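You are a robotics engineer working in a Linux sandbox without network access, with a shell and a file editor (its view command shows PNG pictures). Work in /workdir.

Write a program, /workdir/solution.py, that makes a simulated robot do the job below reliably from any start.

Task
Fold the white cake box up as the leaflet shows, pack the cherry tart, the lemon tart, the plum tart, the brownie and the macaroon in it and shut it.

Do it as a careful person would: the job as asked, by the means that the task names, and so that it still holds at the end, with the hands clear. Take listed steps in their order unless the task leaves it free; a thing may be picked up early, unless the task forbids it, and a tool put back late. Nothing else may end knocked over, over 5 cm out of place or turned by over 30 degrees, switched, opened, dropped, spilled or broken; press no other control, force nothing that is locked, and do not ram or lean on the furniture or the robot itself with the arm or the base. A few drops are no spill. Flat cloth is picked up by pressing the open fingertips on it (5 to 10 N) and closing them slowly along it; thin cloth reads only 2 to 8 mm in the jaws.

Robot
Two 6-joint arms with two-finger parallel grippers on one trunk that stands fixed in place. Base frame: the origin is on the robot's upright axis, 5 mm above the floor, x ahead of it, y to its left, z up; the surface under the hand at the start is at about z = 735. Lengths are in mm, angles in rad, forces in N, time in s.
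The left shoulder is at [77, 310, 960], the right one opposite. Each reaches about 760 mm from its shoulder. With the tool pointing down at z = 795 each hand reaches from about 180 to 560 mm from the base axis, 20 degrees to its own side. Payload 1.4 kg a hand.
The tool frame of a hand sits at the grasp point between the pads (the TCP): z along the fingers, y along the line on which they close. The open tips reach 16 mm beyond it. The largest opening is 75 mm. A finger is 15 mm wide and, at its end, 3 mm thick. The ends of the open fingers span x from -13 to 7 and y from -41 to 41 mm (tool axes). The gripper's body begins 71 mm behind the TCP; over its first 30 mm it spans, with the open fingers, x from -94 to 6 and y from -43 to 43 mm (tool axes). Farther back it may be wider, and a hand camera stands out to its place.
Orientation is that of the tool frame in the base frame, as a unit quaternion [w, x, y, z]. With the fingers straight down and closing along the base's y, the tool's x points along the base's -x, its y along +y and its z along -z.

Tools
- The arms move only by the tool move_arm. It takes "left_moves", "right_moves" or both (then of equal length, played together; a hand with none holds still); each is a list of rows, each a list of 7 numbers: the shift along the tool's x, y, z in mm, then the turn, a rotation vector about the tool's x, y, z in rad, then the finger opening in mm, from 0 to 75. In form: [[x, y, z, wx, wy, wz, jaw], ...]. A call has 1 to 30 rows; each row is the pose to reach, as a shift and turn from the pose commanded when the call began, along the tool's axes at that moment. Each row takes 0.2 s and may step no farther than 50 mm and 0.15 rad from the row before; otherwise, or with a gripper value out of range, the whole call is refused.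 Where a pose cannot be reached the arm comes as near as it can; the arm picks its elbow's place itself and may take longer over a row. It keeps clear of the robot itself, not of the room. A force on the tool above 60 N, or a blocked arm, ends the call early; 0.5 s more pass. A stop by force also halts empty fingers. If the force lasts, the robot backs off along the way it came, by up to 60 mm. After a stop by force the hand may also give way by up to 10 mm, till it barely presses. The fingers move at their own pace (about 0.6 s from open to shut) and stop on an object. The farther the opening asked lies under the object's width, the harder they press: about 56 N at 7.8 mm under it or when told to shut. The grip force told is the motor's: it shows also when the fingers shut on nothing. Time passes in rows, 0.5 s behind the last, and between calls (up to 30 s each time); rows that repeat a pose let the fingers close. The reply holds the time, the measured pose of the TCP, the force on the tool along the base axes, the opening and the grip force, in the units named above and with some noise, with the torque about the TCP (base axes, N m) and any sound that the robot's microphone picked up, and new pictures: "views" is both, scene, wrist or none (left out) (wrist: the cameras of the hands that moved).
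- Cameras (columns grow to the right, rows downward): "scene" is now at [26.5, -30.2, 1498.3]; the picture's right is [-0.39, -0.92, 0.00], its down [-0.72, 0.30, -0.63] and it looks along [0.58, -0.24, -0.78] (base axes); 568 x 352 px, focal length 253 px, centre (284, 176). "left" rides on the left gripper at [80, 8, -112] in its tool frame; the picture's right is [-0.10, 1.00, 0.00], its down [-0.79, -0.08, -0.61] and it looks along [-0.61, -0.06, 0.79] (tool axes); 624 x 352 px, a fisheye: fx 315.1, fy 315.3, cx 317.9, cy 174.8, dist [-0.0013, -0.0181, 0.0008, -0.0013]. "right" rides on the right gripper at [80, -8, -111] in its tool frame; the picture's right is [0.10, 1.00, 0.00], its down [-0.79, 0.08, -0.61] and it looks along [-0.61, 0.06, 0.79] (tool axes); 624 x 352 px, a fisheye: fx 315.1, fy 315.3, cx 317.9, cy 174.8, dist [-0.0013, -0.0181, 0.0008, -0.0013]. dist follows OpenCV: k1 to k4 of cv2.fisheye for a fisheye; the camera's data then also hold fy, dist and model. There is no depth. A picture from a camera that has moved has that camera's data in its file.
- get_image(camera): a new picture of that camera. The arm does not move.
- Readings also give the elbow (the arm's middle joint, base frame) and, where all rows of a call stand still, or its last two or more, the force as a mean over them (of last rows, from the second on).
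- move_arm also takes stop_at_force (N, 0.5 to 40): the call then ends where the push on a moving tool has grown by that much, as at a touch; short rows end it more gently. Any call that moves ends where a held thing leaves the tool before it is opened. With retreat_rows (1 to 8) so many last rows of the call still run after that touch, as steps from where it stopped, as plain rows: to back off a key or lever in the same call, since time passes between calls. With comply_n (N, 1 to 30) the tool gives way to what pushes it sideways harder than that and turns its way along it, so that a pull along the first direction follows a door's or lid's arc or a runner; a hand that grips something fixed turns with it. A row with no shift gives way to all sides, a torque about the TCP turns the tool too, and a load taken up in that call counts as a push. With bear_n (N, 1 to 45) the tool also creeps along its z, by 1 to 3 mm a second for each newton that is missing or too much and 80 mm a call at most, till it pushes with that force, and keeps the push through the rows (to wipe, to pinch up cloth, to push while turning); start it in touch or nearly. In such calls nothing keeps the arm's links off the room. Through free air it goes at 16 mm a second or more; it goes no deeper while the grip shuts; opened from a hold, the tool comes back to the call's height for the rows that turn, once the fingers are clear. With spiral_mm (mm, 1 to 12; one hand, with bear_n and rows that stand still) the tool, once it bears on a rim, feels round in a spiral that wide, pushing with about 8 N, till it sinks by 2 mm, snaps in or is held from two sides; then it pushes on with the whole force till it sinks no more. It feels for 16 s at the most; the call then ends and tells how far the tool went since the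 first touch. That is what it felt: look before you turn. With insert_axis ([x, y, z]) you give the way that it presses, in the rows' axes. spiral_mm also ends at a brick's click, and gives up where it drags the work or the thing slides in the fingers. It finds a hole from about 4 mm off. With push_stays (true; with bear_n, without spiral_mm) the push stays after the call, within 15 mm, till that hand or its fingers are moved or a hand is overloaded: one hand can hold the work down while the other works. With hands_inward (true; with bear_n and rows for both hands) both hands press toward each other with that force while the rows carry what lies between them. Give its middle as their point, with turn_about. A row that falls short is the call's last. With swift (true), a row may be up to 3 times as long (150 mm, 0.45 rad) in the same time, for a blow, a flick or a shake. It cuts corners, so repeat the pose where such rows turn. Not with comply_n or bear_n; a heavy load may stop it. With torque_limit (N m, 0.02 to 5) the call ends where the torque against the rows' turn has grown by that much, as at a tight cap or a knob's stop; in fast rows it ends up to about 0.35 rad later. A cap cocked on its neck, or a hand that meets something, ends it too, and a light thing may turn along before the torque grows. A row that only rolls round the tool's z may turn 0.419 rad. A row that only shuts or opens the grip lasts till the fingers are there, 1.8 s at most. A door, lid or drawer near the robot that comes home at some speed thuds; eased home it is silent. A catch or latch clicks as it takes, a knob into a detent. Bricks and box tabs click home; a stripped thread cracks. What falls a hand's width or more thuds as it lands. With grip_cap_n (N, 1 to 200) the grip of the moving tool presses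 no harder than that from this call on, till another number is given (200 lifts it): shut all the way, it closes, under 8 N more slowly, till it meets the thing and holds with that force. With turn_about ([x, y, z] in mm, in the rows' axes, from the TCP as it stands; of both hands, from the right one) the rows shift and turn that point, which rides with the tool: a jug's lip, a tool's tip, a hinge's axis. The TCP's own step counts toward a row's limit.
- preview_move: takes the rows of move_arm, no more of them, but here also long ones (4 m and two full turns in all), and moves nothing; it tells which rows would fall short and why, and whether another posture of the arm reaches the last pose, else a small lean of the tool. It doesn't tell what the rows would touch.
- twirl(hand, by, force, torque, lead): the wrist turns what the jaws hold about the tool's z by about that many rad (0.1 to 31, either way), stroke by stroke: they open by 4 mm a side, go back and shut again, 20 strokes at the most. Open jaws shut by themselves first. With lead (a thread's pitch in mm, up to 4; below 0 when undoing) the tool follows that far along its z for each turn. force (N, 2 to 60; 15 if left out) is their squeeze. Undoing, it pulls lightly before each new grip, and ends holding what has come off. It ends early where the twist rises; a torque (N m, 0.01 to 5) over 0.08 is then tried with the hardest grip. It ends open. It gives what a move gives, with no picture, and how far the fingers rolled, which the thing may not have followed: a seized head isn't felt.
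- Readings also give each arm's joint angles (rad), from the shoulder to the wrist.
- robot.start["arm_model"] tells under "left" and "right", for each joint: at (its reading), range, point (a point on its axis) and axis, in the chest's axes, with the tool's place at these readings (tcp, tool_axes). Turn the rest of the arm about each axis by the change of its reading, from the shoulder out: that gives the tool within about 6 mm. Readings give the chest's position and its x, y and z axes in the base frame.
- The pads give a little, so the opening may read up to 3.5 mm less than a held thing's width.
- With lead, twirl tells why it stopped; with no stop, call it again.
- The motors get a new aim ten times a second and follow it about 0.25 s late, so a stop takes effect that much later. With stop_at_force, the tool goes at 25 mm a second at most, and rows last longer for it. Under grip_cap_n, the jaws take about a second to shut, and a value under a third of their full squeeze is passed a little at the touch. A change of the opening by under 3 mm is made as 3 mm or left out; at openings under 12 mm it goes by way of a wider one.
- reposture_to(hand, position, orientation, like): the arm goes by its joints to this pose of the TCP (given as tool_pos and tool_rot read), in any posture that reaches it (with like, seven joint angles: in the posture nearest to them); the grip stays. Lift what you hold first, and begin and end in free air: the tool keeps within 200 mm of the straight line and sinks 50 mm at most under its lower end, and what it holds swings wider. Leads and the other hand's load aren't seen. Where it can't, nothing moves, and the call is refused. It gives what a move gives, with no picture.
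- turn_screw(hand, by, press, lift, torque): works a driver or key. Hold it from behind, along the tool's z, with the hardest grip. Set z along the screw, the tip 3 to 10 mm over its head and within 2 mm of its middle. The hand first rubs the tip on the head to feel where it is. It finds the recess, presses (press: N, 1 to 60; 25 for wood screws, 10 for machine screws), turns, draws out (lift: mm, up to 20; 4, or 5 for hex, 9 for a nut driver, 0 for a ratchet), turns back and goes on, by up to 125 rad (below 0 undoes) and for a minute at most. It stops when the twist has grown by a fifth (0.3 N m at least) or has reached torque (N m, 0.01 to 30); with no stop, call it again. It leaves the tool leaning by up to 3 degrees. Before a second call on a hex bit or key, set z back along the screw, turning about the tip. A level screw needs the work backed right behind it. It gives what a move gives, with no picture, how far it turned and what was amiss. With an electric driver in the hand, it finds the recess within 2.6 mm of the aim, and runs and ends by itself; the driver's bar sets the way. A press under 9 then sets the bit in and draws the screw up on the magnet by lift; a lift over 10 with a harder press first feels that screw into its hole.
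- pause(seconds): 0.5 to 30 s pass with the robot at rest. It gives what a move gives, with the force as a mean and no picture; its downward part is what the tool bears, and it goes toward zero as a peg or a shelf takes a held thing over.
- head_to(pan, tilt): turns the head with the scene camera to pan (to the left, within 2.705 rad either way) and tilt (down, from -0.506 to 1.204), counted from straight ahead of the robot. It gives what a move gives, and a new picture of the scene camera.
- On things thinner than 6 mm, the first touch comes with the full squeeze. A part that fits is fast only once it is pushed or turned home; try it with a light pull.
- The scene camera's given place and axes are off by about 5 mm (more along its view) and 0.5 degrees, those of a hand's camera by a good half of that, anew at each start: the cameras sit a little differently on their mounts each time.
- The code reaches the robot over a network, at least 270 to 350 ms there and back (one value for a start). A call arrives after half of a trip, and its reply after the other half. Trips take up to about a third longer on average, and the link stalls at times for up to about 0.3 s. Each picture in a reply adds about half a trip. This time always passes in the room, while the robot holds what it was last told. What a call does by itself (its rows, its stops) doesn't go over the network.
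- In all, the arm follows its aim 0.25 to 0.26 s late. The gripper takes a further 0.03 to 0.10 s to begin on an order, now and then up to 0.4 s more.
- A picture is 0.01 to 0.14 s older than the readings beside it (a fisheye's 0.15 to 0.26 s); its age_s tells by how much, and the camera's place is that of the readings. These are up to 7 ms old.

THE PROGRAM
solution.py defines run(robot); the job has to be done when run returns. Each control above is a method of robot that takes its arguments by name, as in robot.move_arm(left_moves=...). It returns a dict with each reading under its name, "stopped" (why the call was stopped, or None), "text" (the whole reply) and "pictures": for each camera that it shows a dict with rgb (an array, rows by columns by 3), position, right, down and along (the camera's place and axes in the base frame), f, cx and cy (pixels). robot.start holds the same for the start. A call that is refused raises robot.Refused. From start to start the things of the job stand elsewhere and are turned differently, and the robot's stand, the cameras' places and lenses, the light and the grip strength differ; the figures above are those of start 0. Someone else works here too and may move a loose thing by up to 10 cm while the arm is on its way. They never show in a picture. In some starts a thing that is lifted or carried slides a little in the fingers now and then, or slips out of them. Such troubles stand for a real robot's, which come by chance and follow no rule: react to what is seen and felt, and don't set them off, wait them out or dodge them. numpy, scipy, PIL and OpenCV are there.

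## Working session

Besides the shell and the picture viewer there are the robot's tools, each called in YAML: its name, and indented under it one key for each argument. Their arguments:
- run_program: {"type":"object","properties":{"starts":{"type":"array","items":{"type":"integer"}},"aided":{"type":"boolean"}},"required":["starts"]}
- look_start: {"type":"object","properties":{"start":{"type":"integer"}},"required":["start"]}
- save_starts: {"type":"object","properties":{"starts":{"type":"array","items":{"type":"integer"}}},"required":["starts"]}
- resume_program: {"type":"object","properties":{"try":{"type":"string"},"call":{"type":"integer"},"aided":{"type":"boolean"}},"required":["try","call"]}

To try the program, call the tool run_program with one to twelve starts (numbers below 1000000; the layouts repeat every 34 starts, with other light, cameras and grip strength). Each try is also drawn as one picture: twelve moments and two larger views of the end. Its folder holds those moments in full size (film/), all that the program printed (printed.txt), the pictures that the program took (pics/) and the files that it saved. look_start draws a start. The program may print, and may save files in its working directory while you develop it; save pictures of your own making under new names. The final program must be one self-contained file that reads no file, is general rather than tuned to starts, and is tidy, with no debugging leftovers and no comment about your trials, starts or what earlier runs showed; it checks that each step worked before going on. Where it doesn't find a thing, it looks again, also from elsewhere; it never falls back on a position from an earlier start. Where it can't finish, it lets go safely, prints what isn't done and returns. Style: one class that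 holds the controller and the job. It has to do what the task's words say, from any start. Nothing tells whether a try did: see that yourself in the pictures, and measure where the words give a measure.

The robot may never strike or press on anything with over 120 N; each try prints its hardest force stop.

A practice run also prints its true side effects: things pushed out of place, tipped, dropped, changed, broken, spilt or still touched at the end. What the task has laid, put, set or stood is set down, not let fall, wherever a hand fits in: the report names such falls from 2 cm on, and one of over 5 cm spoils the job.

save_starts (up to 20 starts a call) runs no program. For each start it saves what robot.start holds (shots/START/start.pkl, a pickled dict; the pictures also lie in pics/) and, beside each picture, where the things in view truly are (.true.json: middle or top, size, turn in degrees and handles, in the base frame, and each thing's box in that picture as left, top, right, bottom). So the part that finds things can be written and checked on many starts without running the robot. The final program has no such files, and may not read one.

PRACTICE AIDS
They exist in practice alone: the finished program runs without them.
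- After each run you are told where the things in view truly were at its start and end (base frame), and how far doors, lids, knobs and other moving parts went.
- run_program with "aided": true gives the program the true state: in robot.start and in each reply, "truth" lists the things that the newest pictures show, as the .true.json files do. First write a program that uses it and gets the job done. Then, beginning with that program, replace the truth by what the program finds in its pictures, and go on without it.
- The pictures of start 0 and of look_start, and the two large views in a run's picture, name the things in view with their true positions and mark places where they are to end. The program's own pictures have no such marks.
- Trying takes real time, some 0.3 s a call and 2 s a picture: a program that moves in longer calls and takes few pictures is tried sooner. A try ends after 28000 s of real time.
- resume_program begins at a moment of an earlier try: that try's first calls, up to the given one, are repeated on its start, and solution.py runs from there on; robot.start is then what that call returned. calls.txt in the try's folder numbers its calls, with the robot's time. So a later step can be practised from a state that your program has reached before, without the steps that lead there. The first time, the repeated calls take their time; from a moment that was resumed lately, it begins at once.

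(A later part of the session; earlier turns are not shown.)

run_program:
  starts: [26,105,108,121,122,124,125,126,127,128,129,130]
  aided: true

```text
start 26: the program ran to its end; ended at 1251 s after 306 calls; force stops 0; side effects: none; picture: runs/167_start26/film.png
truly, at the start (base frame, mm): white cake box middle [478.0, -201.0, 739.0], turned -165.0 degrees; cherry tart middle [501.0, 255.0, 760.0], turned 151.0 degrees; white cake box inside top [478.0, -203.0, 740.0], turned -165.0 degrees; lemon tart middle [570.0, 216.0, 760.0], turned -172.0 degrees; plum tart middle [640.0, 176.0, 760.0], turned -135.0 degrees; brownie middle [495.0, 173.0, 761.0], turned 159.0 degrees; macaroon middle [573.0, 128.0, 762.0], turned 151.0 degrees; white cake box right front ear middle [337.0, -125.0, 739.0], turned to 0.0 degrees (shut 90.0, open 0.0); white cake box wall top middle [445.0, -74.0, 739.0], turned to -0.0 degrees (shut 90.0, open 0.0); white cake box inner wall middle [439.0, -52.0, 739.0], turned to 0.0 degrees (shut 90.0, open 0.0); white cake box front wall middle [451.0, -98.0, 739.0], turned to -0.0 degrees (shut 90.0, open 0.0); white cake box right side middle [365.0, -231.0, 739.0], turned to 0.0 degrees (shut 90.0, open 0.0); white cake box right back ear middle [392.0, -334.0, 739.0], turned to 0.0 degrees (shut 90.0, open 0.0); white cake box left front ear middle [564.0, -67.0, 739.0], turned to 0.0 degrees (shut 90.0, open 0.0); white cake box back wall middle [505.0, -305.0, 739.0], turned to -0.0 degrees (shut 90.0, open 0.0); white cake box left side middle [591.0, -172.0, 739.0], turned to 0.0 degrees (shut 90.0, open 0.0)
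truly, at the end (base frame, mm): white cake box middle [446.0, -92.0, 739.0], turned 177.0 degrees; white cake box inside top [446.0, -94.0, 740.0], turned 177.0 degrees; white cake box right back ear middle [369.0, -172.0, 759.0], turned to 89.4 degrees (shut 90.0, open 0.0); white cake box back wall middle [442.0, -179.0, 759.0], turned to 88.4 degrees (shut 90.0, open 0.0)
truly, parts that move: white cake box right front ear turns from 90 (shut) to 0 (open) degrees: 0 at the start, -19.8 to 148.3 on the way, 89.5 at the end; white cake box wall top turns from 90 (shut) to 0 (open) degrees: -0 at the start, -0.1 to 123.7 on the way, 90.9 at the end; white cake box inner wall turns from 90 (shut) to 0 (open) degrees: 0 at the start, -1.3 to 104.4 on the way, 88.2 at the end; white cake box front wall turns from 90 (shut) to 0 (open) degrees: -0 at the start, -2.1 to 91.1 on the way, 89.3 at the end; white cake box right side turns from 90 (shut) to 0 (open) degrees: 0 at the start, 0 to 145 on the way, 89.8 at the end; white cake box right back ear turns from 90 (shut) to 0 (open) degrees: 0 at the start, -20.1 to 170.1 on the way, 89.4 at the end; white cake box left front ear turns from 90 (shut) to 0 (open) degrees: 0 at the start, -25.8 to 149.5 on the way, 89.5 at the end; white cake box back wall turns from 90 (shut) to 0 (open) degrees: -0 at the start, -1.5 to 90.7 on the way, 88.4 at the end
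The box is folded, packed and shut.

start 105: the program ran to its end; ended at 1762 s after 424 calls; force stops 0; side effects: none; picture: runs/167_start105/film.png
truly, at the start (base frame, mm): white cake box middle [359.0, -301.0, 733.0], turned -158.0 degrees; cherry tart middle [356.0, 164.0, 754.0], turned 152.0 degrees; white cake box inside top [360.0, -302.0, 734.0], turned -158.0 degrees; lemon tart middle [426.0, 126.0, 754.0], turned -171.0 degrees; plum tart middle [496.0, 88.0, 754.0], turned -134.0 degrees; brownie middle [352.0, 82.0, 755.0], turned 160.0 degrees; macaroon middle [431.0, 39.0, 756.0], turned 152.0 degrees; white cake box wall top middle [310.0, -179.0, 733.0], turned to 0.0 degrees (shut 90.0, open 0.0); white cake box inner wall middle [301.0, -158.0, 733.0], turned to 0.0 degrees (shut 90.0, open 0.0); white cake box front wall middle [319.0, -202.0, 733.0], turned to -0.1 degrees (shut 90.0, open 0.0); white cake box right front ear middle [210.0, -244.0, 733.0], turned to -0.0 degrees (shut 90.0, open 0.0); white cake box right side middle [251.0, -345.0, 733.0], turned to -0.0 degrees (shut 90.0, open 0.0); white cake box left front ear middle [426.0, -156.0, 733.0], turned to -0.0 degrees (shut 90.0, open 0.0); white cake box left side middle [468.0, -257.0, 733.0], turned to -0.0 degrees (shut 90.0, open 0.0); white cake box back wall middle [400.0, -400.0, 733.0], turned to -0.0 degrees (shut 90.0, open 0.0); white cake box right back ear middle [291.0, -444.0, 733.0], turned to 0.0 degrees (shut 90.0, open 0.0)
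truly, at the end (base frame, mm): white cake box middle [425.0, -143.0, 733.0], turned -173.0 degrees; white cake box inside top [425.0, -145.0, 734.0], turned -173.0 degrees; white cake box right back ear middle [363.0, -236.0, 753.0], turned to 89.3 degrees (shut 90.0, open 0.0); white cake box back wall middle [436.0, -230.0, 753.0], turned to 87.1 degrees (shut 90.0, open 0.0); white cake box right lid wing middle [334.0, -160.0, 755.0], turned to 89.1 degrees (shut 90.0, open 0.0); white cake box right side middle [329.0, -156.0, 753.0], turned to 89.9 degrees (shut 90.0, open 0.0); white cake box lid middle [425.0, -150.0, 770.0], turned to 95.2 degrees (shut 90.0, open 0.0)
truly, parts that move: white cake box wall top turns from 90 (shut) to 0 (open) degrees: 0 at the start, 0 to 122.5 on the way, 93.6 at the end; white cake box inner wall turns from 90 (shut) to 0 (open) degrees: 0 at the start, -1 to 107.9 on the way, 85.5 at the end; white cake box front wall turns from 90 (shut) to 0 (open) degrees: -0.1 at the start, -2.5 to 89.8 on the way, 89.3 at the end; white cake box right front ear turns from 90 (shut) to 0 (open) degrees: -0 at the start, -7.1 to 143.2 on the way, 89.5 at the end; white cake box right side turns from 90 (shut) to 0 (open) degrees: -0 at the start, -0 to 137.3 on the way, 89.9 at the end; white cake box left front ear turns from 90 (shut) to 0 (open) degrees: -0 at the start, -4.5 to 153.4 on the way, 89.5 at the end; white cake box left side turns from 90 (shut) to 0 (open) degrees: -0 at the start, -0 to 135.9 on the way, 89.5 at the end; white cake box back wall turns from 90 (shut) to 0 (open) degrees: -0 at the start, -5.4 to 90.8 on the way, 87.1 at the end
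The box is folded, packed and shut.

start 108: the program ran to its end; ended at 1530 s after 353 calls; force stops 1, the hardest at 316 N; side effects: none; picture: runs/167_start108/film.png
truly, at the start (base frame, mm): white cake box middle [469.0, -120.0, 745.0], turned -170.0 degrees; cherry tart middle [451.0, 229.0, 767.0], turned -153.0 degrees; white cake box inside top [469.0, -121.0, 747.0], turned -170.0 degrees; lemon tart middle [523.0, 265.0, 767.0], turned -116.0 degrees; plum tart middle [595.0, 300.0, 767.0], turned -79.0 degrees; brownie middle [516.0, 178.0, 768.0], turned -145.0 degrees; macaroon middle [597.0, 218.0, 768.0], turned -153.0 degrees; white cake box right front ear middle [335.0, -33.0, 745.0], turned to 0.0 degrees (shut 90.0, open 0.0); white cake box right side middle [354.0, -140.0, 745.0], turned to 0.0 degrees (shut 90.0, open 0.0); white cake box wall top middle [446.0, 9.0, 745.0], turned to -0.0 degrees (shut 90.0, open 0.0); white cake box front wall middle [450.0, -14.0, 745.0], turned to -0.0 degrees (shut 90.0, open 0.0); white cake box inner wall middle [442.0, 32.0, 745.0], turned to 0.0 degrees (shut 90.0, open 0.0); white cake box right back ear middle [373.0, -245.0, 745.0], turned to 0.0 degrees (shut 90.0, open 0.0); white cake box back wall middle [488.0, -225.0, 745.0], turned to -0.0 degrees (shut 90.0, open 0.0); white cake box left front ear middle [565.0, 8.0, 745.0], turned to 0.0 degrees (shut 90.0, open 0.0); white cake box left side middle [584.0, -99.0, 745.0], turned to 0.0 degrees (shut 90.0, open 0.0)
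truly, at the end (base frame, mm): white cake box middle [421.0, -104.0, 745.0], turned -176.0 degrees; white cake box inside top [421.0, -106.0, 747.0], turned -176.0 degrees; white cake box right back ear middle [354.0, -193.0, 766.0], turned to 89.3 degrees (shut 90.0, open 0.0); white cake box back wall middle [427.0, -192.0, 766.0], turned to 87.1 degrees (shut 90.0, open 0.0); white cake box right lid wing middle [329.0, -116.0, 767.0], turned to 89.0 degrees (shut 90.0, open 0.0); white cake box right side middle [324.0, -111.0, 766.0], turned to 90.0 degrees (shut 90.0, open 0.0)
truly, parts that move: white cake box right front ear turns from 90 (shut) to 0 (open) degrees: 0 at the start, -8.8 to 149.3 on the way, 89.5 at the end; white cake box right side turns from 90 (shut) to 0 (open) degrees: 0 at the start, 0 to 138.5 on the way, 90 at the end; white cake box wall top turns from 90 (shut) to 0 (open) degrees: -0 at the start, -0 to 97.4 on the way, 86.4 at the end; white cake box front wall turns from 90 (shut) to 0 (open) degrees: -0 at the start, -2.8 to 93.3 on the way, 89.3 at the end; white cake box inner wall turns from 90 (shut) to 0 (open) degrees: 0 at the start, 0 to 110.1 on the way, 92.6 at the end; white cake box right back ear turns from 90 (shut) to 0 (open) degrees: 0 at the start, -9.2 to 167.5 on the way, 89.3 at the end; white cake box back wall turns from 90 (shut) to 0 (open) degrees: -0 at the start, -2.2 to 90.7 on the way, 87.1 at the end; white cake box left front ear turns from 90 (shut) to 0 (open) degrees: 0 at the start, -12.1 to 145 on the way, 89.5 at the end
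The box is folded, packed and shut.

start 121: the program ran to its end; ended at 1406 s after 355 calls; force stops 0; side effects: none; picture: runs/167_start121/film.png
truly, at the start (base frame, mm): white cake box middle [480.0, -255.0, 745.0], turned 159.0 degrees; cherry tart middle [415.0, 105.0, 767.0], turned -130.0 degrees; white cake box inside top [479.0, -257.0, 747.0], turned 159.0 degrees; lemon tart middle [467.0, 166.0, 767.0], turned -93.0 degrees; plum tart middle [520.0, 226.0, 767.0], turned -56.0 degrees; brownie middle [495.0, 84.0, 768.0], turned -122.0 degrees; macaroon middle [554.0, 152.0, 768.0], turned -130.0 degrees; white cake box right side middle [371.0, -213.0, 745.0], turned to 0.0 degrees (shut 90.0, open 0.0); white cake box right front ear middle [410.0, -111.0, 745.0], turned to 0.0 degrees (shut 90.0, open 0.0); white cake box right back ear middle [332.0, -312.0, 745.0], turned to 0.0 degrees (shut 90.0, open 0.0); white cake box front wall middle [519.0, -155.0, 745.0], turned to -0.0 degrees (shut 90.0, open 0.0); white cake box wall top middle [528.0, -133.0, 745.0], turned to -0.0 degrees (shut 90.0, open 0.0); white cake box inner wall middle [536.0, -111.0, 745.0], turned to 0.0 degrees (shut 90.0, open 0.0); white cake box back wall middle [441.0, -355.0, 745.0], turned to -0.0 degrees (shut 90.0, open 0.0); white cake box right lid wing middle [303.0, -414.0, 745.0], turned to 0.0 degrees (shut 90.0, open 0.0); white cake box left side middle [589.0, -298.0, 745.0], turned to 0.0 degrees (shut 90.0, open 0.0)
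truly, at the end (base frame, mm): white cake box middle [422.0, -97.0, 745.0], turned 179.0 degrees; white cake box inside top [422.0, -98.0, 747.0], turned 179.0 degrees; white cake box back wall middle [420.0, -184.0, 766.0], turned to 87.1 degrees (shut 90.0, open 0.0); white cake box right lid wing middle [329.0, -99.0, 767.0], turned to 88.5 degrees (shut 90.0, open 0.0); white cake box right side middle [325.0, -94.0, 766.0], turned to 89.7 degrees (shut 90.0, open 0.0)
truly, parts that move: white cake box right side turns from 90 (shut) to 0 (open) degrees: 0 at the start, 0 to 138.4 on the way, 89.7 at the end; white cake box right front ear turns from 90 (shut) to 0 (open) degrees: 0 at the start, -8.6 to 144.1 on the way, 89.5 at the end; white cake box right back ear turns from 90 (shut) to 0 (open) degrees: 0 at the start, -8.6 to 172 on the way, 89.3 at the end; white cake box front wall turns from 90 (shut) to 0 (open) degrees: -0 at the start, -1.5 to 91.3 on the way, 89.3 at the end; white cake box wall top turns from 90 (shut) to 0 (open) degrees: -0 at the start, -0.1 to 132 on the way, 91.1 at the end; white cake box inner wall turns from 90 (shut) to 0 (open) degrees: 0 at the start, -0.8 to 108.5 on the way, 88.2 at the end; white cake box back wall turns from 90 (shut) to 0 (open) degrees: -0 at the start, -1.6 to 90.7 on the way, 87.1 at the end; white cake box right lid wing turns from 90 (shut) to 0 (open) degrees: 0 at the start, 0 to 163.6 on the way, 88.5 at the end
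The box is folded, packed and shut.

start 122: the program ran to its end; ended at 1147 s after 279 calls; force stops 0; side effects: none; picture: runs/167_start122/film.png
truly, at the start (base frame, mm): white cake box middle [417.0, -49.0, 747.0], turned -174.0 degrees; cherry tart middle [408.0, 350.0, 768.0], turned 107.0 degrees; white cake box inside top [418.0, -50.0, 749.0], turned -174.0 degrees; lemon tart middle [430.0, 273.0, 768.0], turned 144.0 degrees; plum tart middle [453.0, 196.0, 768.0], turned -179.0 degrees; brownie middle [346.0, 294.0, 770.0], turned 115.0 degrees; macaroon middle [372.0, 208.0, 770.0], turned 107.0 degrees; white cake box right side middle [301.0, -61.0, 747.0], turned to 0.0 degrees (shut 90.0, open 0.0); white cake box right front ear middle [290.0, 47.0, 747.0], turned to 0.0 degrees (shut 90.0, open 0.0); white cake box right back ear middle [312.0, -167.0, 747.0], turned to 0.0 degrees (shut 90.0, open 0.0); white cake box front wall middle [406.0, 58.0, 747.0], turned to -0.0 degrees (shut 90.0, open 0.0); white cake box wall top middle [404.0, 82.0, 747.0], turned to -0.0 degrees (shut 90.0, open 0.0); white cake box inner wall middle [401.0, 105.0, 747.0], turned to 0.0 degrees (shut 90.0, open 0.0); white cake box back wall middle [429.0, -155.0, 747.0], turned to -0.0 degrees (shut 90.0, open 0.0); cooling board middle [395.0, 262.0, 752.0], turned -163.0 degrees; white cake box right lid wing middle [332.0, -271.0, 747.0], turned to 0.0 degrees (shut 90.0, open 0.0)
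truly, at the end (base frame, mm): white cake box middle [449.0, -94.0, 747.0], turned 173.0 degrees; cherry tart middle [408.0, 350.0, 768.0], turned 107.0 degrees; white cake box inside top [449.0, -96.0, 749.0], turned 173.0 degrees; lemon tart middle [430.0, 273.0, 768.0], turned 144.0 degrees; plum tart middle [453.0, 196.0, 768.0], turned -179.0 degrees; brownie middle [346.0, 294.0, 770.0], turned 115.0 degrees; macaroon middle [372.0, 208.0, 770.0], turned 107.0 degrees; white cake box lid flap middle [410.0, -399.0, 747.0], turned to 0.7 degrees (shut 90.0, open 0.0); white cake box right lid wing middle [315.0, -291.0, 747.0], turned to 0.1 degrees (shut 90.0, open 0.0); white cake box lid middle [422.0, -302.0, 747.0], turned to -0.0 degrees (shut 90.0, open 0.0); cooling board middle [395.0, 262.0, 752.0], turned -163.0 degrees; white cake box right back ear middle [362.0, -168.0, 771.0], turned to 87.4 degrees (shut 90.0, open 0.0); white cake box left lid wing middle [529.0, -318.0, 747.0], turned to 1.0 degrees (shut 90.0, open 0.0); white cake box back wall middle [435.0, -201.0, 747.0], turned to 0.0 degrees (shut 90.0, open 0.0); white cake box left back ear middle [512.0, -187.0, 769.0], turned to 87.4 degrees (shut 90.0, open 0.0)
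truly, parts that move: white cake box right side turns from 90 (shut) to 0 (open) degrees: 0 at the start, 0 to 140.4 on the way, 81.8 at the end; white cake box right front ear turns from 90 (shut) to 0 (open) degrees: 0 at the start, -12.9 to 146.5 on the way, 79.7 at the end; white cake box right back ear turns from 90 (shut) to 0 (open) degrees: 0 at the start, -12.9 to 172 on the way, 87.4 at the end; white cake box front wall turns from 90 (shut) to 0 (open) degrees: -0 at the start, -2.9 to 93 on the way, 47.5 at the end; white cake box wall top turns from 90 (shut) to 0 (open) degrees: -0 at the start, -0.9 to 84.7 on the way, 23.8 at the end; white cake box inner wall turns from 90 (shut) to 0 (open) degrees: 0 at the start, 0 to 121.8 on the way, 70.8 at the end; white cake box back wall turns from 90 (shut) to 0 (open) degrees: -0 at the start, -1.6 to 3 on the way, 0 at the end; white cake box right lid wing turns from 90 (shut) to 0 (open) degrees: 0 at the start, 0 to 0.1 on the way, 0.1 at the end
Not done: roll the inner wall over and lock its tabs, fold the right wing in, fold the left wing in, fold the flap in, fold the back wall up, bring the box to where it can be shut, pack the cherry tart, pack the lemon tart, pack the plum tart, pack the brownie, pack the macaroon, shut the lid.

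start 124: the program ran to its end; ended at 1321 s after 338 calls; force stops 1, the hardest at 60 N; side effects: none; picture: runs/167_start124/film.png
truly, at the start (base frame, mm): white cake box middle [452.0, 43.0, 740.0], turned 165.0 degrees; cherry tart middle [435.0, 278.0, 761.0], turned -17.0 degrees; white cake box inside top [452.0, 42.0, 741.0], turned 165.0 degrees; lemon tart middle [358.0, 302.0, 761.0], turned 20.0 degrees; plum tart middle [282.0, 326.0, 761.0], turned 57.0 degrees; brownie middle [423.0, 360.0, 762.0], turned -9.0 degrees; macaroon middle [337.0, 387.0, 763.0], turned -17.0 degrees; white cake box right back ear middle [312.0, -30.0, 740.0], turned to 0.0 degrees (shut 90.0, open 0.0); white cake box right side middle [339.0, 73.0, 740.0], turned to 0.0 degrees (shut 90.0, open 0.0); cooling board middle [369.0, 338.0, 744.0], turned 73.0 degrees; white cake box right lid wing middle [294.0, -135.0, 740.0], turned to 0.0 degrees (shut 90.0, open 0.0); white cake box right front ear middle [367.0, 178.0, 740.0], turned to 0.0 degrees (shut 90.0, open 0.0); white cake box back wall middle [425.0, -61.0, 740.0], turned to -0.0 degrees (shut 90.0, open 0.0); white cake box lid middle [399.0, -159.0, 740.0], turned to 0.0 degrees (shut 90.0, open 0.0); white cake box front wall middle [479.0, 147.0, 740.0], turned to -0.0 degrees (shut 90.0, open 0.0); white cake box wall top middle [485.0, 170.0, 740.0], turned to -0.0 degrees (shut 90.0, open 0.0)
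truly, at the end (base frame, mm): white cake box middle [419.0, -83.0, 740.0], turned -178.0 degrees; white cake box inside top [419.0, -84.0, 741.0], turned -178.0 degrees; cooling board middle [369.0, 338.0, 744.0], turned 73.0 degrees; white cake box right back ear middle [349.0, -169.0, 760.0], turned to 89.4 degrees (shut 90.0, open 0.0); white cake box back wall middle [422.0, -170.0, 760.0], turned to 88.0 degrees (shut 90.0, open 0.0)
truly, parts that move: white cake box right back ear turns from 90 (shut) to 0 (open) degrees: 0 at the start, -19.4 to 172 on the way, 89.4 at the end; white cake box right side turns from 90 (shut) to 0 (open) degrees: 0 at the start, 0 to 142.9 on the way, 89.4 at the end; white cake box right lid wing turns from 90 (shut) to 0 (open) degrees: 0 at the start, 0 to 163.4 on the way, 89 at the end; white cake box right front ear turns from 90 (shut) to 0 (open) degrees: 0 at the start, -19.5 to 154.1 on the way, 89.5 at the end; white cake box back wall turns from 90 (shut) to 0 (open) degrees: -0 at the start, -1.6 to 90.7 on the way, 88 at the end; white cake box lid turns from 90 (shut) to 0 (open) degrees: 0 at the start, -0.7 to 94.3 on the way, 94.3 at the end; white cake box front wall turns from 90 (shut) to 0 (open) degrees: -0 at the start, -0.8 to 90.7 on the way, 89.3 at the end; white cake box wall top turns from 90 (shut) to 0 (open) degrees: -0 at the start, -0 to 123.8 on the way, 91 at the end
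The box is folded, packed and shut.

start 125: the program ran to its end; ended at 1485 s after 369 calls; force stops 1, the hardest at 60 N; side effects: none; picture: runs/167_start125/film.png
truly, at the start (base frame, mm): white cake box middle [480.0, -284.0, 743.0], turned 166.0 degrees; cherry tart middle [494.0, 191.0, 764.0], turned 84.0 degrees; white cake box inside top [480.0, -286.0, 744.0], turned 166.0 degrees; lemon tart middle [485.0, 111.0, 764.0], turned 121.0 degrees; plum tart middle [476.0, 32.0, 764.0], turned 158.0 degrees; brownie middle [416.0, 164.0, 765.0], turned 92.0 degrees; macaroon middle [406.0, 74.0, 766.0], turned 84.0 degrees; white cake box right front ear middle [394.0, -149.0, 743.0], turned to 0.0 degrees (shut 90.0, open 0.0); cooling board middle [448.0, 115.0, 747.0], turned 174.0 degrees; white cake box right side middle [367.0, -255.0, 743.0], turned to 0.0 degrees (shut 90.0, open 0.0); white cake box front wall middle [507.0, -180.0, 743.0], turned to -0.0 degrees (shut 90.0, open 0.0); white cake box wall top middle [513.0, -157.0, 743.0], turned to -0.0 degrees (shut 90.0, open 0.0); white cake box inner wall middle [519.0, -134.0, 743.0], turned to 0.0 degrees (shut 90.0, open 0.0); white cake box right back ear middle [340.0, -358.0, 743.0], turned to 0.0 degrees (shut 90.0, open 0.0); white cake box back wall middle [453.0, -388.0, 743.0], turned to -0.0 degrees (shut 90.0, open 0.0); white cake box left front ear middle [621.0, -208.0, 743.0], turned to 0.0 degrees (shut 90.0, open 0.0)
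truly, at the end (base frame, mm): white cake box middle [431.0, -129.0, 743.0], turned -176.0 degrees; white cake box inside top [431.0, -130.0, 744.0], turned -176.0 degrees; white cake box back wall middle [437.0, -216.0, 763.0], turned to 87.1 degrees (shut 90.0, open 0.0); white cake box right lid wing middle [340.0, -140.0, 765.0], turned to 89.6 degrees (shut 90.0, open 0.0); white cake box right side middle [335.0, -135.0, 763.0], turned to 89.8 degrees (shut 90.0, open 0.0)
truly, parts that move: white cake box right front ear turns from 90 (shut) to 0 (open) degrees: 0 at the start, -19.5 to 148 on the way, 89.5 at the end; white cake box right side turns from 90 (shut) to 0 (open) degrees: 0 at the start, 0 to 143.1 on the way, 89.8 at the end; white cake box front wall turns from 90 (shut) to 0 (open) degrees: -0 at the start, -3.5 to 89.8 on the way, 89.3 at the end; white cake box wall top turns from 90 (shut) to 0 (open) degrees: -0 at the start, -0 to 125.7 on the way, 92.5 at the end; white cake box inner wall turns from 90 (shut) to 0 (open) degrees: 0 at the start, -0.5 to 108.7 on the way, 86.6 at the end; white cake box right back ear turns from 90 (shut) to 0 (open) degrees: 0 at the start, -19.5 to 172 on the way, 89.3 at the end; white cake box back wall turns from 90 (shut) to 0 (open) degrees: -0 at the start, -1.6 to 90.8 on the way, 87.1 at the end; white cake box left front ear turns from 90 (shut) to 0 (open) degrees: 0 at the start, -19.2 to 150 on the way, 89.5 at the end
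The box is folded, packed and shut.

start 126: the program ran to its end; ended at 1205 s after 323 calls; force stops 0; side effects: none; picture: runs/167_start126/film.png
truly, at the start (base frame, mm): white cake box middle [458.0, -118.0, 751.0], turned 168.0 degrees; cherry tart middle [326.0, 176.0, 773.0], turned -88.0 degrees; white cake box inside top [458.0, -120.0, 753.0], turned 168.0 degrees; lemon tart middle [324.0, 256.0, 773.0], turned -51.0 degrees; plum tart middle [322.0, 336.0, 773.0], turned -14.0 degrees; brownie middle [400.0, 214.0, 774.0], turned -80.0 degrees; macaroon middle [398.0, 304.0, 774.0], turned -88.0 degrees; cooling board middle [361.0, 257.0, 756.0], turned 2.0 degrees; white cake box right front ear middle [367.0, 12.0, 751.0], turned to 0.0 degrees (shut 90.0, open 0.0); white cake box right side middle [344.0, -94.0, 751.0], turned to 0.0 degrees (shut 90.0, open 0.0); white cake box right back ear middle [322.0, -198.0, 751.0], turned to 0.0 degrees (shut 90.0, open 0.0); white cake box front wall middle [481.0, -14.0, 751.0], turned to -0.0 degrees (shut 90.0, open 0.0); white cake box wall top middle [486.0, 10.0, 751.0], turned to -0.0 degrees (shut 90.0, open 0.0); white cake box inner wall middle [490.0, 33.0, 751.0], turned to 0.0 degrees (shut 90.0, open 0.0); white cake box back wall middle [436.0, -223.0, 751.0], turned to -0.0 degrees (shut 90.0, open 0.0); white cake box right lid wing middle [309.0, -303.0, 751.0], turned to 0.0 degrees (shut 90.0, open 0.0)
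truly, at the end (base frame, mm): white cake box middle [409.0, -85.0, 751.0], turned -176.0 degrees; white cake box inside top [409.0, -87.0, 753.0], turned -176.0 degrees; cooling board middle [361.0, 257.0, 756.0], turned 2.0 degrees; white cake box right back ear middle [342.0, -174.0, 772.0], turned to 89.7 degrees (shut 90.0, open 0.0); white cake box back wall middle [415.0, -172.0, 772.0], turned to 88.9 degrees (shut 90.0, open 0.0)
truly, parts that move: white cake box right front ear turns from 90 (shut) to 0 (open) degrees: 0 at the start, -20.9 to 146.7 on the way, 89.5 at the end; white cake box right side turns from 90 (shut) to 0 (open) degrees: 0 at the start, 0 to 143.5 on the way, 90 at the end; white cake box right back ear turns from 90 (shut) to 0 (open) degrees: 0 at the start, -20.8 to 171.4 on the way, 89.7 at the end; white cake box front wall turns from 90 (shut) to 0 (open) degrees: -0 at the start, -2.3 to 90.6 on the way, 89.3 at the end; white cake box wall top turns from 90 (shut) to 0 (open) degrees: -0 at the start, -0 to 125.9 on the way, 91.6 at the end; white cake box inner wall turns from 90 (shut) to 0 (open) degrees: 0 at the start, -1 to 107.9 on the way, 87.4 at the end; white cake box back wall turns from 90 (shut) to 0 (open) degrees: -0 at the start, -1.3 to 90.8 on the way, 88.9 at the end; white cake box right lid wing turns from 90 (shut) to 0 (open) degrees: 0 at the start, 0 to 164.3 on the way, 89.2 at the end
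The box is folded, packed and shut.

start 127: the program ran to its end; ended at 950 s after 212 calls; force stops 0; side effects: none; picture: runs/167_start127/film.png
truly, at the start (base frame, mm): white cake box middle [487.0, -136.0, 745.0], turned 157.0 degrees; cherry tart middle [609.0, 199.0, 767.0], turned 9.0 degrees; white cake box inside top [486.0, -137.0, 747.0], turned 157.0 degrees; lemon tart middle [530.0, 187.0, 767.0], turned 46.0 degrees; plum tart middle [451.0, 175.0, 767.0], turned 83.0 degrees; brownie middle [563.0, 267.0, 768.0], turned 17.0 degrees; macaroon middle [474.0, 254.0, 768.0], turned 9.0 degrees; white cake box right side middle [379.0, -91.0, 745.0], turned to 0.0 degrees (shut 90.0, open 0.0); cooling board middle [524.0, 224.0, 750.0], turned 99.0 degrees; white cake box right back ear middle [338.0, -189.0, 745.0], turned to 0.0 degrees (shut 90.0, open 0.0); white cake box right front ear middle [421.0, 10.0, 745.0], turned to 0.0 degrees (shut 90.0, open 0.0); white cake box right lid wing middle [306.0, -290.0, 745.0], turned to 0.0 degrees (shut 90.0, open 0.0); white cake box back wall middle [446.0, -235.0, 745.0], turned to -0.0 degrees (shut 90.0, open 0.0); white cake box front wall middle [528.0, -37.0, 745.0], turned to -0.0 degrees (shut 90.0, open 0.0); white cake box inner wall middle [547.0, 7.0, 745.0], turned to 0.0 degrees (shut 90.0, open 0.0); white cake box wall top middle [538.0, -15.0, 745.0], turned to -0.0 degrees (shut 90.0, open 0.0)
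truly, at the end (base frame, mm): white cake box middle [489.0, -297.0, 745.0], turned -177.0 degrees; cherry tart middle [609.0, 199.0, 767.0], turned 9.0 degrees; white cake box inside top [489.0, -299.0, 747.0], turned -177.0 degrees; lemon tart middle [530.0, 187.0, 767.0], turned 46.0 degrees; plum tart middle [451.0, 175.0, 767.0], turned 83.0 degrees; brownie middle [563.0, 267.0, 768.0], turned 17.0 degrees; macaroon middle [474.0, 254.0, 768.0], turned 9.0 degrees; white cake box right lid wing middle [394.0, -515.0, 745.0], turned to 0.2 degrees (shut 90.0, open 0.0); white cake box right back ear middle [418.0, -385.0, 769.0], turned to 88.1 degrees (shut 90.0, open 0.0); white cake box right side middle [390.0, -303.0, 766.0], turned to 82.0 degrees (shut 90.0, open 0.0); white cake box lid middle [501.0, -506.0, 745.0], turned to 0.0 degrees (shut 90.0, open 0.0); white cake box back wall middle [495.0, -404.0, 745.0], turned to -0.0 degrees (shut 90.0, open 0.0); white cake box lid flap middle [506.0, -604.0, 745.0], turned to -0.1 degrees (shut 90.0, open 0.0); white cake box right front ear middle [410.0, -213.0, 769.0], turned to 79.1 degrees (shut 90.0, open 0.0); white cake box left back ear middle [570.0, -376.0, 769.0], turned to 89.2 degrees (shut 90.0, open 0.0); white cake box inner wall middle [483.0, -190.0, 796.0], turned to 65.4 degrees (shut 90.0, open 0.0)
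truly, parts that move: white cake box right side turns from 90 (shut) to 0 (open) degrees: 0 at the start, 0 to 142.5 on the way, 82 at the end; white cake box right back ear turns from 90 (shut) to 0 (open) degrees: 0 at the start, -18.2 to 172 on the way, 88.1 at the end; white cake box right front ear turns from 90 (shut) to 0 (open) degrees: 0 at the start, -18.3 to 147 on the way, 79.1 at the end; white cake box right lid wing turns from 90 (shut) to 0 (open) degrees: 0 at the start, 0 to 0.2 on the way, 0.2 at the end; white cake box back wall turns from 90 (shut) to 0 (open) degrees: -0 at the start, -1.4 to 0.3 on the way, -0 at the end; white cake box front wall turns from 90 (shut) to 0 (open) degrees: -0 at the start, -3.3 to 87.8 on the way, 44.6 at the end; white cake box inner wall turns from 90 (shut) to 0 (open) degrees: 0 at the start, 0 to 111.1 on the way, 65.4 at the end; white cake box wall top turns from 90 (shut) to 0 (open) degrees: -0 at the start, -0 to 36 on the way, 16.6 at the end
Not done: roll the inner wall over and lock its tabs, fold the right wing in, fold the left wing in, fold the flap in, fold the back wall up, bring the box to where it can be shut, pack the cherry tart, pack the lemon tart, pack the plum tart, pack the brownie, pack the macaroon, shut the lid.

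start 128: the program ran to its end; ended at 1317 s after 306 calls; force stops 0; side effects: none; picture: runs/167_start128/film.png
truly, at the start (base frame, mm): white cake box middle [478.0, -202.0, 739.0], turned -165.0 degrees; cherry tart middle [501.0, 255.0, 760.0], turned 151.0 degrees; white cake box inside top [478.0, -203.0, 740.0], turned -165.0 degrees; lemon tart middle [570.0, 216.0, 760.0], turned -172.0 degrees; plum tart middle [640.0, 176.0, 760.0], turned -135.0 degrees; brownie middle [495.0, 173.0, 761.0], turned 159.0 degrees; macaroon middle [573.0, 128.0, 762.0], turned 151.0 degrees; white cake box right front ear middle [337.0, -125.0, 739.0], turned to 0.0 degrees (shut 90.0, open 0.0); white cake box right side middle [365.0, -231.0, 739.0], turned to 0.0 degrees (shut 90.0, open 0.0); white cake box front wall middle [451.0, -98.0, 739.0], turned to -0.0 degrees (shut 90.0, open 0.0); white cake box wall top middle [445.0, -75.0, 739.0], turned to -0.0 degrees (shut 90.0, open 0.0); white cake box inner wall middle [439.0, -52.0, 739.0], turned to 0.0 degrees (shut 90.0, open 0.0); white cake box right back ear middle [392.0, -334.0, 739.0], turned to 0.0 degrees (shut 90.0, open 0.0); white cake box back wall middle [505.0, -305.0, 739.0], turned to -0.0 degrees (shut 90.0, open 0.0); white cake box left front ear middle [564.0, -67.0, 739.0], turned to 0.0 degrees (shut 90.0, open 0.0); white cake box left side middle [591.0, -172.0, 739.0], turned to 0.0 degrees (shut 90.0, open 0.0)
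truly, at the end (base frame, mm): white cake box middle [445.0, -93.0, 739.0], turned 178.0 degrees; white cake box inside top [445.0, -94.0, 740.0], turned 178.0 degrees; white cake box right back ear middle [369.0, -173.0, 759.0], turned to 89.4 degrees (shut 90.0, open 0.0); white cake box back wall middle [442.0, -180.0, 759.0], turned to 87.3 degrees (shut 90.0, open 0.0)
truly, parts that move: white cake box right front ear turns from 90 (shut) to 0 (open) degrees: 0 at the start, -29.6 to 146.9 on the way, 89.5 at the end; white cake box right side turns from 90 (shut) to 0 (open) degrees: 0 at the start, 0 to 147 on the way, 89.8 at the end; white cake box front wall turns from 90 (shut) to 0 (open) degrees: -0 at the start, -2.6 to 91 on the way, 89.3 at the end; white cake box wall top turns from 90 (shut) to 0 (open) degrees: -0 at the start, -0 to 128.7 on the way, 91.1 at the end; white cake box inner wall turns from 90 (shut) to 0 (open) degrees: 0 at the start, -0.9 to 110.2 on the way, 88.2 at the end; white cake box right back ear turns from 90 (shut) to 0 (open) degrees: 0 at the start, -29.6 to 172 on the way, 89.4 at the end; white cake box back wall turns from 90 (shut) to 0 (open) degrees: -0 at the start, -1.5 to 90.8 on the way, 87.3 at the end; white cake box left front ear turns from 90 (shut) to 0 (open) degrees: 0 at the start, -21.6 to 151.7 on the way, 89.5 at the end
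The box is folded, packed and shut.

start 129: the program ran to its end; ended at 1303 s after 312 calls; force stops 0; side effects: none; picture: runs/167_start129/film.png
truly, at the start (base frame, mm): white cake box middle [490.0, 3.0, 751.0], turned -142.0 degrees; cherry tart middle [563.0, 430.0, 773.0], turned 101.0 degrees; white cake box inside top [491.0, 2.0, 753.0], turned -142.0 degrees; lemon tart middle [577.0, 351.0, 773.0], turned 138.0 degrees; plum tart middle [591.0, 273.0, 773.0], turned 175.0 degrees; brownie middle [496.0, 381.0, 774.0], turned 109.0 degrees; macaroon middle [512.0, 293.0, 774.0], turned 101.0 degrees; white cake box right front ear middle [331.0, 16.0, 751.0], turned to -0.0 degrees (shut 90.0, open 0.0); white cake box right side middle [398.0, -69.0, 751.0], turned to -0.0 degrees (shut 90.0, open 0.0); white cake box inner wall middle [395.0, 125.0, 751.0], turned to 0.0 degrees (shut 90.0, open 0.0); white cake box wall top middle [409.0, 106.0, 751.0], turned to 0.0 degrees (shut 90.0, open 0.0); white cake box front wall middle [424.0, 87.0, 751.0], turned to -0.1 degrees (shut 90.0, open 0.0); white cake box right back ear middle [464.0, -153.0, 751.0], turned to 0.0 degrees (shut 90.0, open 0.0); white cake box left front ear middle [515.0, 161.0, 751.0], turned to -0.0 degrees (shut 90.0, open 0.0); white cake box back wall middle [556.0, -81.0, 751.0], turned to -0.0 degrees (shut 90.0, open 0.0); white cake box left side middle [582.0, 76.0, 751.0], turned to -0.0 degrees (shut 90.0, open 0.0)
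truly, at the end (base frame, mm): white cake box middle [437.0, -55.0, 751.0], turned -175.0 degrees; white cake box inside top [437.0, -57.0, 753.0], turned -175.0 degrees; cooling board middle [541.0, 344.0, 756.0], turned -169.0 degrees; white cake box right back ear middle [371.0, -145.0, 772.0], turned to 89.3 degrees (shut 90.0, open 0.0); white cake box back wall middle [444.0, -143.0, 772.0], turned to 87.5 degrees (shut 90.0, open 0.0)
truly, parts that move: white cake box right front ear turns from 90 (shut) to 0 (open) degrees: -0 at the start, -16 to 149.9 on the way, 89.5 at the end; white cake box right side turns from 90 (shut) to 0 (open) degrees: -0 at the start, -0 to 141.8 on the way, 89.6 at the end; white cake box inner wall turns from 90 (shut) to 0 (open) degrees: 0 at the start, -1 to 108.8 on the way, 87.8 at the end; white cake box wall top turns from 90 (shut) to 0 (open) degrees: 0 at the start, 0 to 129.1 on the way, 91.3 at the end; white cake box front wall turns from 90 (shut) to 0 (open) degrees: -0.1 at the start, -0.1 to 89.8 on the way, 89.3 at the end; white cake box right back ear turns from 90 (shut) to 0 (open) degrees: 0 at the start, -16 to 172 on the way, 89.3 at the end; white cake box left front ear turns from 90 (shut) to 0 (open) degrees: -0 at the start, -18.4 to 144.9 on the way, 89.5 at the end; white cake box back wall turns from 90 (shut) to 0 (open) degrees: -0 at the start, -1.4 to 90.8 on the way, 87.5 at the end
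The box is folded, packed and shut.

start 130: the program ran to its end; ended at 985 s after 218 calls; force stops 0; side effects: none; picture: runs/167_start130/film.png
truly, at the start (base frame, mm): white cake box middle [420.0, -83.0, 749.0], turned -165.0 degrees; cherry tart middle [314.0, 300.0, 771.0], turned 163.0 degrees; white cake box inside top [421.0, -85.0, 751.0], turned -165.0 degrees; lemon tart middle [390.0, 276.0, 771.0], turned -160.0 degrees; plum tart middle [466.0, 252.0, 771.0], turned -123.0 degrees; brownie middle [325.0, 218.0, 772.0], turned 171.0 degrees; macaroon middle [411.0, 191.0, 772.0], turned 163.0 degrees; white cake box right front ear middle [279.0, -9.0, 749.0], turned to 0.0 degrees (shut 90.0, open 0.0); white cake box right side middle [307.0, -114.0, 749.0], turned to 0.0 degrees (shut 90.0, open 0.0); white cake box front wall middle [392.0, 21.0, 749.0], turned to -0.0 degrees (shut 90.0, open 0.0); white cake box wall top middle [386.0, 44.0, 749.0], turned to -0.0 degrees (shut 90.0, open 0.0); white cake box inner wall middle [379.0, 66.0, 749.0], turned to 0.0 degrees (shut 90.0, open 0.0); cooling board middle [379.0, 241.0, 754.0], turned -107.0 degrees; white cake box right back ear middle [336.0, -217.0, 749.0], turned to 0.0 degrees (shut 90.0, open 0.0); white cake box left front ear middle [504.0, 53.0, 749.0], turned to 0.0 degrees (shut 90.0, open 0.0); white cake box back wall middle [449.0, -186.0, 749.0], turned to -0.0 degrees (shut 90.0, open 0.0)
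truly, at the end (base frame, mm): white cake box middle [457.0, -227.0, 750.0], turned 162.0 degrees; cherry tart middle [314.0, 300.0, 771.0], turned 163.0 degrees; white cake box inside top [456.0, -228.0, 751.0], turned 162.0 degrees; lemon tart middle [390.0, 276.0, 771.0], turned -160.0 degrees; plum tart middle [466.0, 252.0, 771.0], turned -123.0 degrees; brownie middle [325.0, 218.0, 772.0], turned 171.0 degrees; macaroon middle [411.0, 191.0, 772.0], turned 163.0 degrees; white cake box right lid wing middle [288.0, -394.0, 750.0], turned to 1.2 degrees (shut 90.0, open 0.0); white cake box lid flap middle [361.0, -518.0, 750.0], turned to 0.1 degrees (shut 90.0, open 0.0); white cake box lid middle [391.0, -425.0, 750.0], turned to -0.0 degrees (shut 90.0, open 0.0); white cake box right back ear middle [358.0, -282.0, 773.0], turned to 88.4 degrees (shut 90.0, open 0.0); white cake box back wall middle [423.0, -328.0, 750.0], turned to 0.0 degrees (shut 90.0, open 0.0); white cake box left lid wing middle [493.0, -462.0, 750.0], turned to 0.3 degrees (shut 90.0, open 0.0); cooling board middle [379.0, 241.0, 754.0], turned -107.0 degrees; white cake box left back ear middle [502.0, -330.0, 772.0], turned to 88.2 degrees (shut 90.0, open 0.0); white cake box right side middle [362.0, -195.0, 770.0], turned to 81.5 degrees (shut 90.0, open 0.0)
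truly, parts that move: white cake box right front ear turns from 90 (shut) to 0 (open) degrees: 0 at the start, -8.8 to 150.3 on the way, 80.8 at the end; white cake box right side turns from 90 (shut) to 0 (open) degrees: 0 at the start, 0 to 138.5 on the way, 81.5 at the end; white cake box front wall turns from 90 (shut) to 0 (open) degrees: -0 at the start, -3.5 to 94.8 on the way, 52.9 at the end; white cake box wall top turns from 90 (shut) to 0 (open) degrees: -0 at the start, -0.1 to 59.1 on the way, 32.3 at the end; white cake box inner wall turns from 90 (shut) to 0 (open) degrees: 0 at the start, 0 to 124.8 on the way, 73.7 at the end; white cake box right back ear turns from 90 (shut) to 0 (open) degrees: 0 at the start, -8.8 to 172 on the way, 88.4 at the end; white cake box left front ear turns from 90 (shut) to 0 (open) degrees: 0 at the start, -17 to 144.8 on the way, 82.7 at the end; white cake box back wall turns from 90 (shut) to 0 (open) degrees: -0 at the start, -1.3 to 0.3 on the way, 0 at the end
Not done: roll the inner wall over and lock its tabs, fold the right wing in, fold the left wing in, fold the flap in, fold the back wall up, bring the box to where it can be shut, pack the cherry tart, pack the lemon tart, pack the plum tart, pack the brownie, pack the macaroon, shut the lid.
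```

```bash
cd /workdir/dev; for n in 108 124 125; do grep -E '!!.*(force|block)|FAIL' ../runs/167_start$n/notes.txt | cut -c1-230; done; cat > tp.py <<'E'
import sys; from logs import *
for run in runs(sys.argv[1]):
    out=[]
    for _,r,e in load(run):
        if not e or 'tag' not in e: continue
        T={t['name'][15:]:t.get('now') for t in r.get('truth',[])}
        tip=e['tag'].endswith('tip_box') and e['args'].get('views')=='scene' and 'right_moves' in e['args']
        if tip or 'see' in e and e['see'][2][:1]==('top',) and 'level' not in e['tag']:
            out.append(('T' if tip else '')+'/'.join('-' if T.get(k) is None else f'{T[k]:.0f}' for k in ['front wall']*tip+['wall top','inner wall']))
    print(run[9:],' '.join(out))
E
python3 tp.py '167*'
```

```text
134 FAIL a move ended early (out of reach) ['fold_flap:1255', 'coax:1238', 'tip_box:1332', 'move:488']
135 !! stopped in row 7 (left hand): the force on the tool passed its limit at 316 park
347 FAIL the lid did not go right down ['shut:2196', 'bring_down:2181', 'press_lid:2166']
106 FAIL a move ended early (out of reach) ['fold_flap:1255', 'coax:1238', 'tip_box:1332', 'move:488']
107 !! stopped in row 4 (left hand): the force on the tool passed its limit at 60  park
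237 FAIL the cherry tart is not where it was ['pack:2051', 'take:2035', 'find_near:2360', 'find_near:1907']
267 FAIL the plum tart is not where it was ['pack:2051', 'take:2035', 'find_near:2360', 'find_near:1907']
155 !! stopped in row 15 (left hand): the force on the tool passed its limit at 60 level_inner_wall
155 FAIL a move ended early (stopped in row 15 (left hand): the force on the tool passed its limit at 60 N (the reading ['double_wall:1549', 'roll_down:1466', 'level_inner_wall:1454', 'move:488']
305 FAIL the brownie is not where it was ['pack:2051', 'take:2035', 'find_near:2360', 'find_near:1907']
105 T2/19/13 4/1 T-1/4/1 T-2/2/1 -/- 4/- 12/-1 18/-1 20/-1 25/-0 32/0 39/1 67/1
108 T2/14/8 -/- 6/- 10/9 12/11 14/14 21/19 52/21
121 T4/31/10 9/1 16/-1 22/-1 27/-0 37/0 73/1
122 T3/14/9 -/- 7/- 10/10 12/14 16/24 46/32
124 T5/24/10 -/- 9/- 18/-1 24/-0 30/0 38/0 68/1
125 T4/30/11 8/1 22/-0 30/0 35/0 69/1
126 T5/25/6 -/- 7/- 20/-1 27/-0 32/1 41/1 69/1
127 T2/16/9 -/- 6/- 9/10 10/16 12/25 12/31 17/59
128 T4/31/11 8/1 15/-1 21/-1 25/-0 30/0 40/1 72/1
129 T3/20/7 -/1 7/- 20/-1 27/-0 34/1 71/1
130 T2/15/9 -/- 6/- 9/11 11/18 13/30 17/58
26 T4/33/8 10/1 20/-0 27/0 26/-1 35/1 68/1
```

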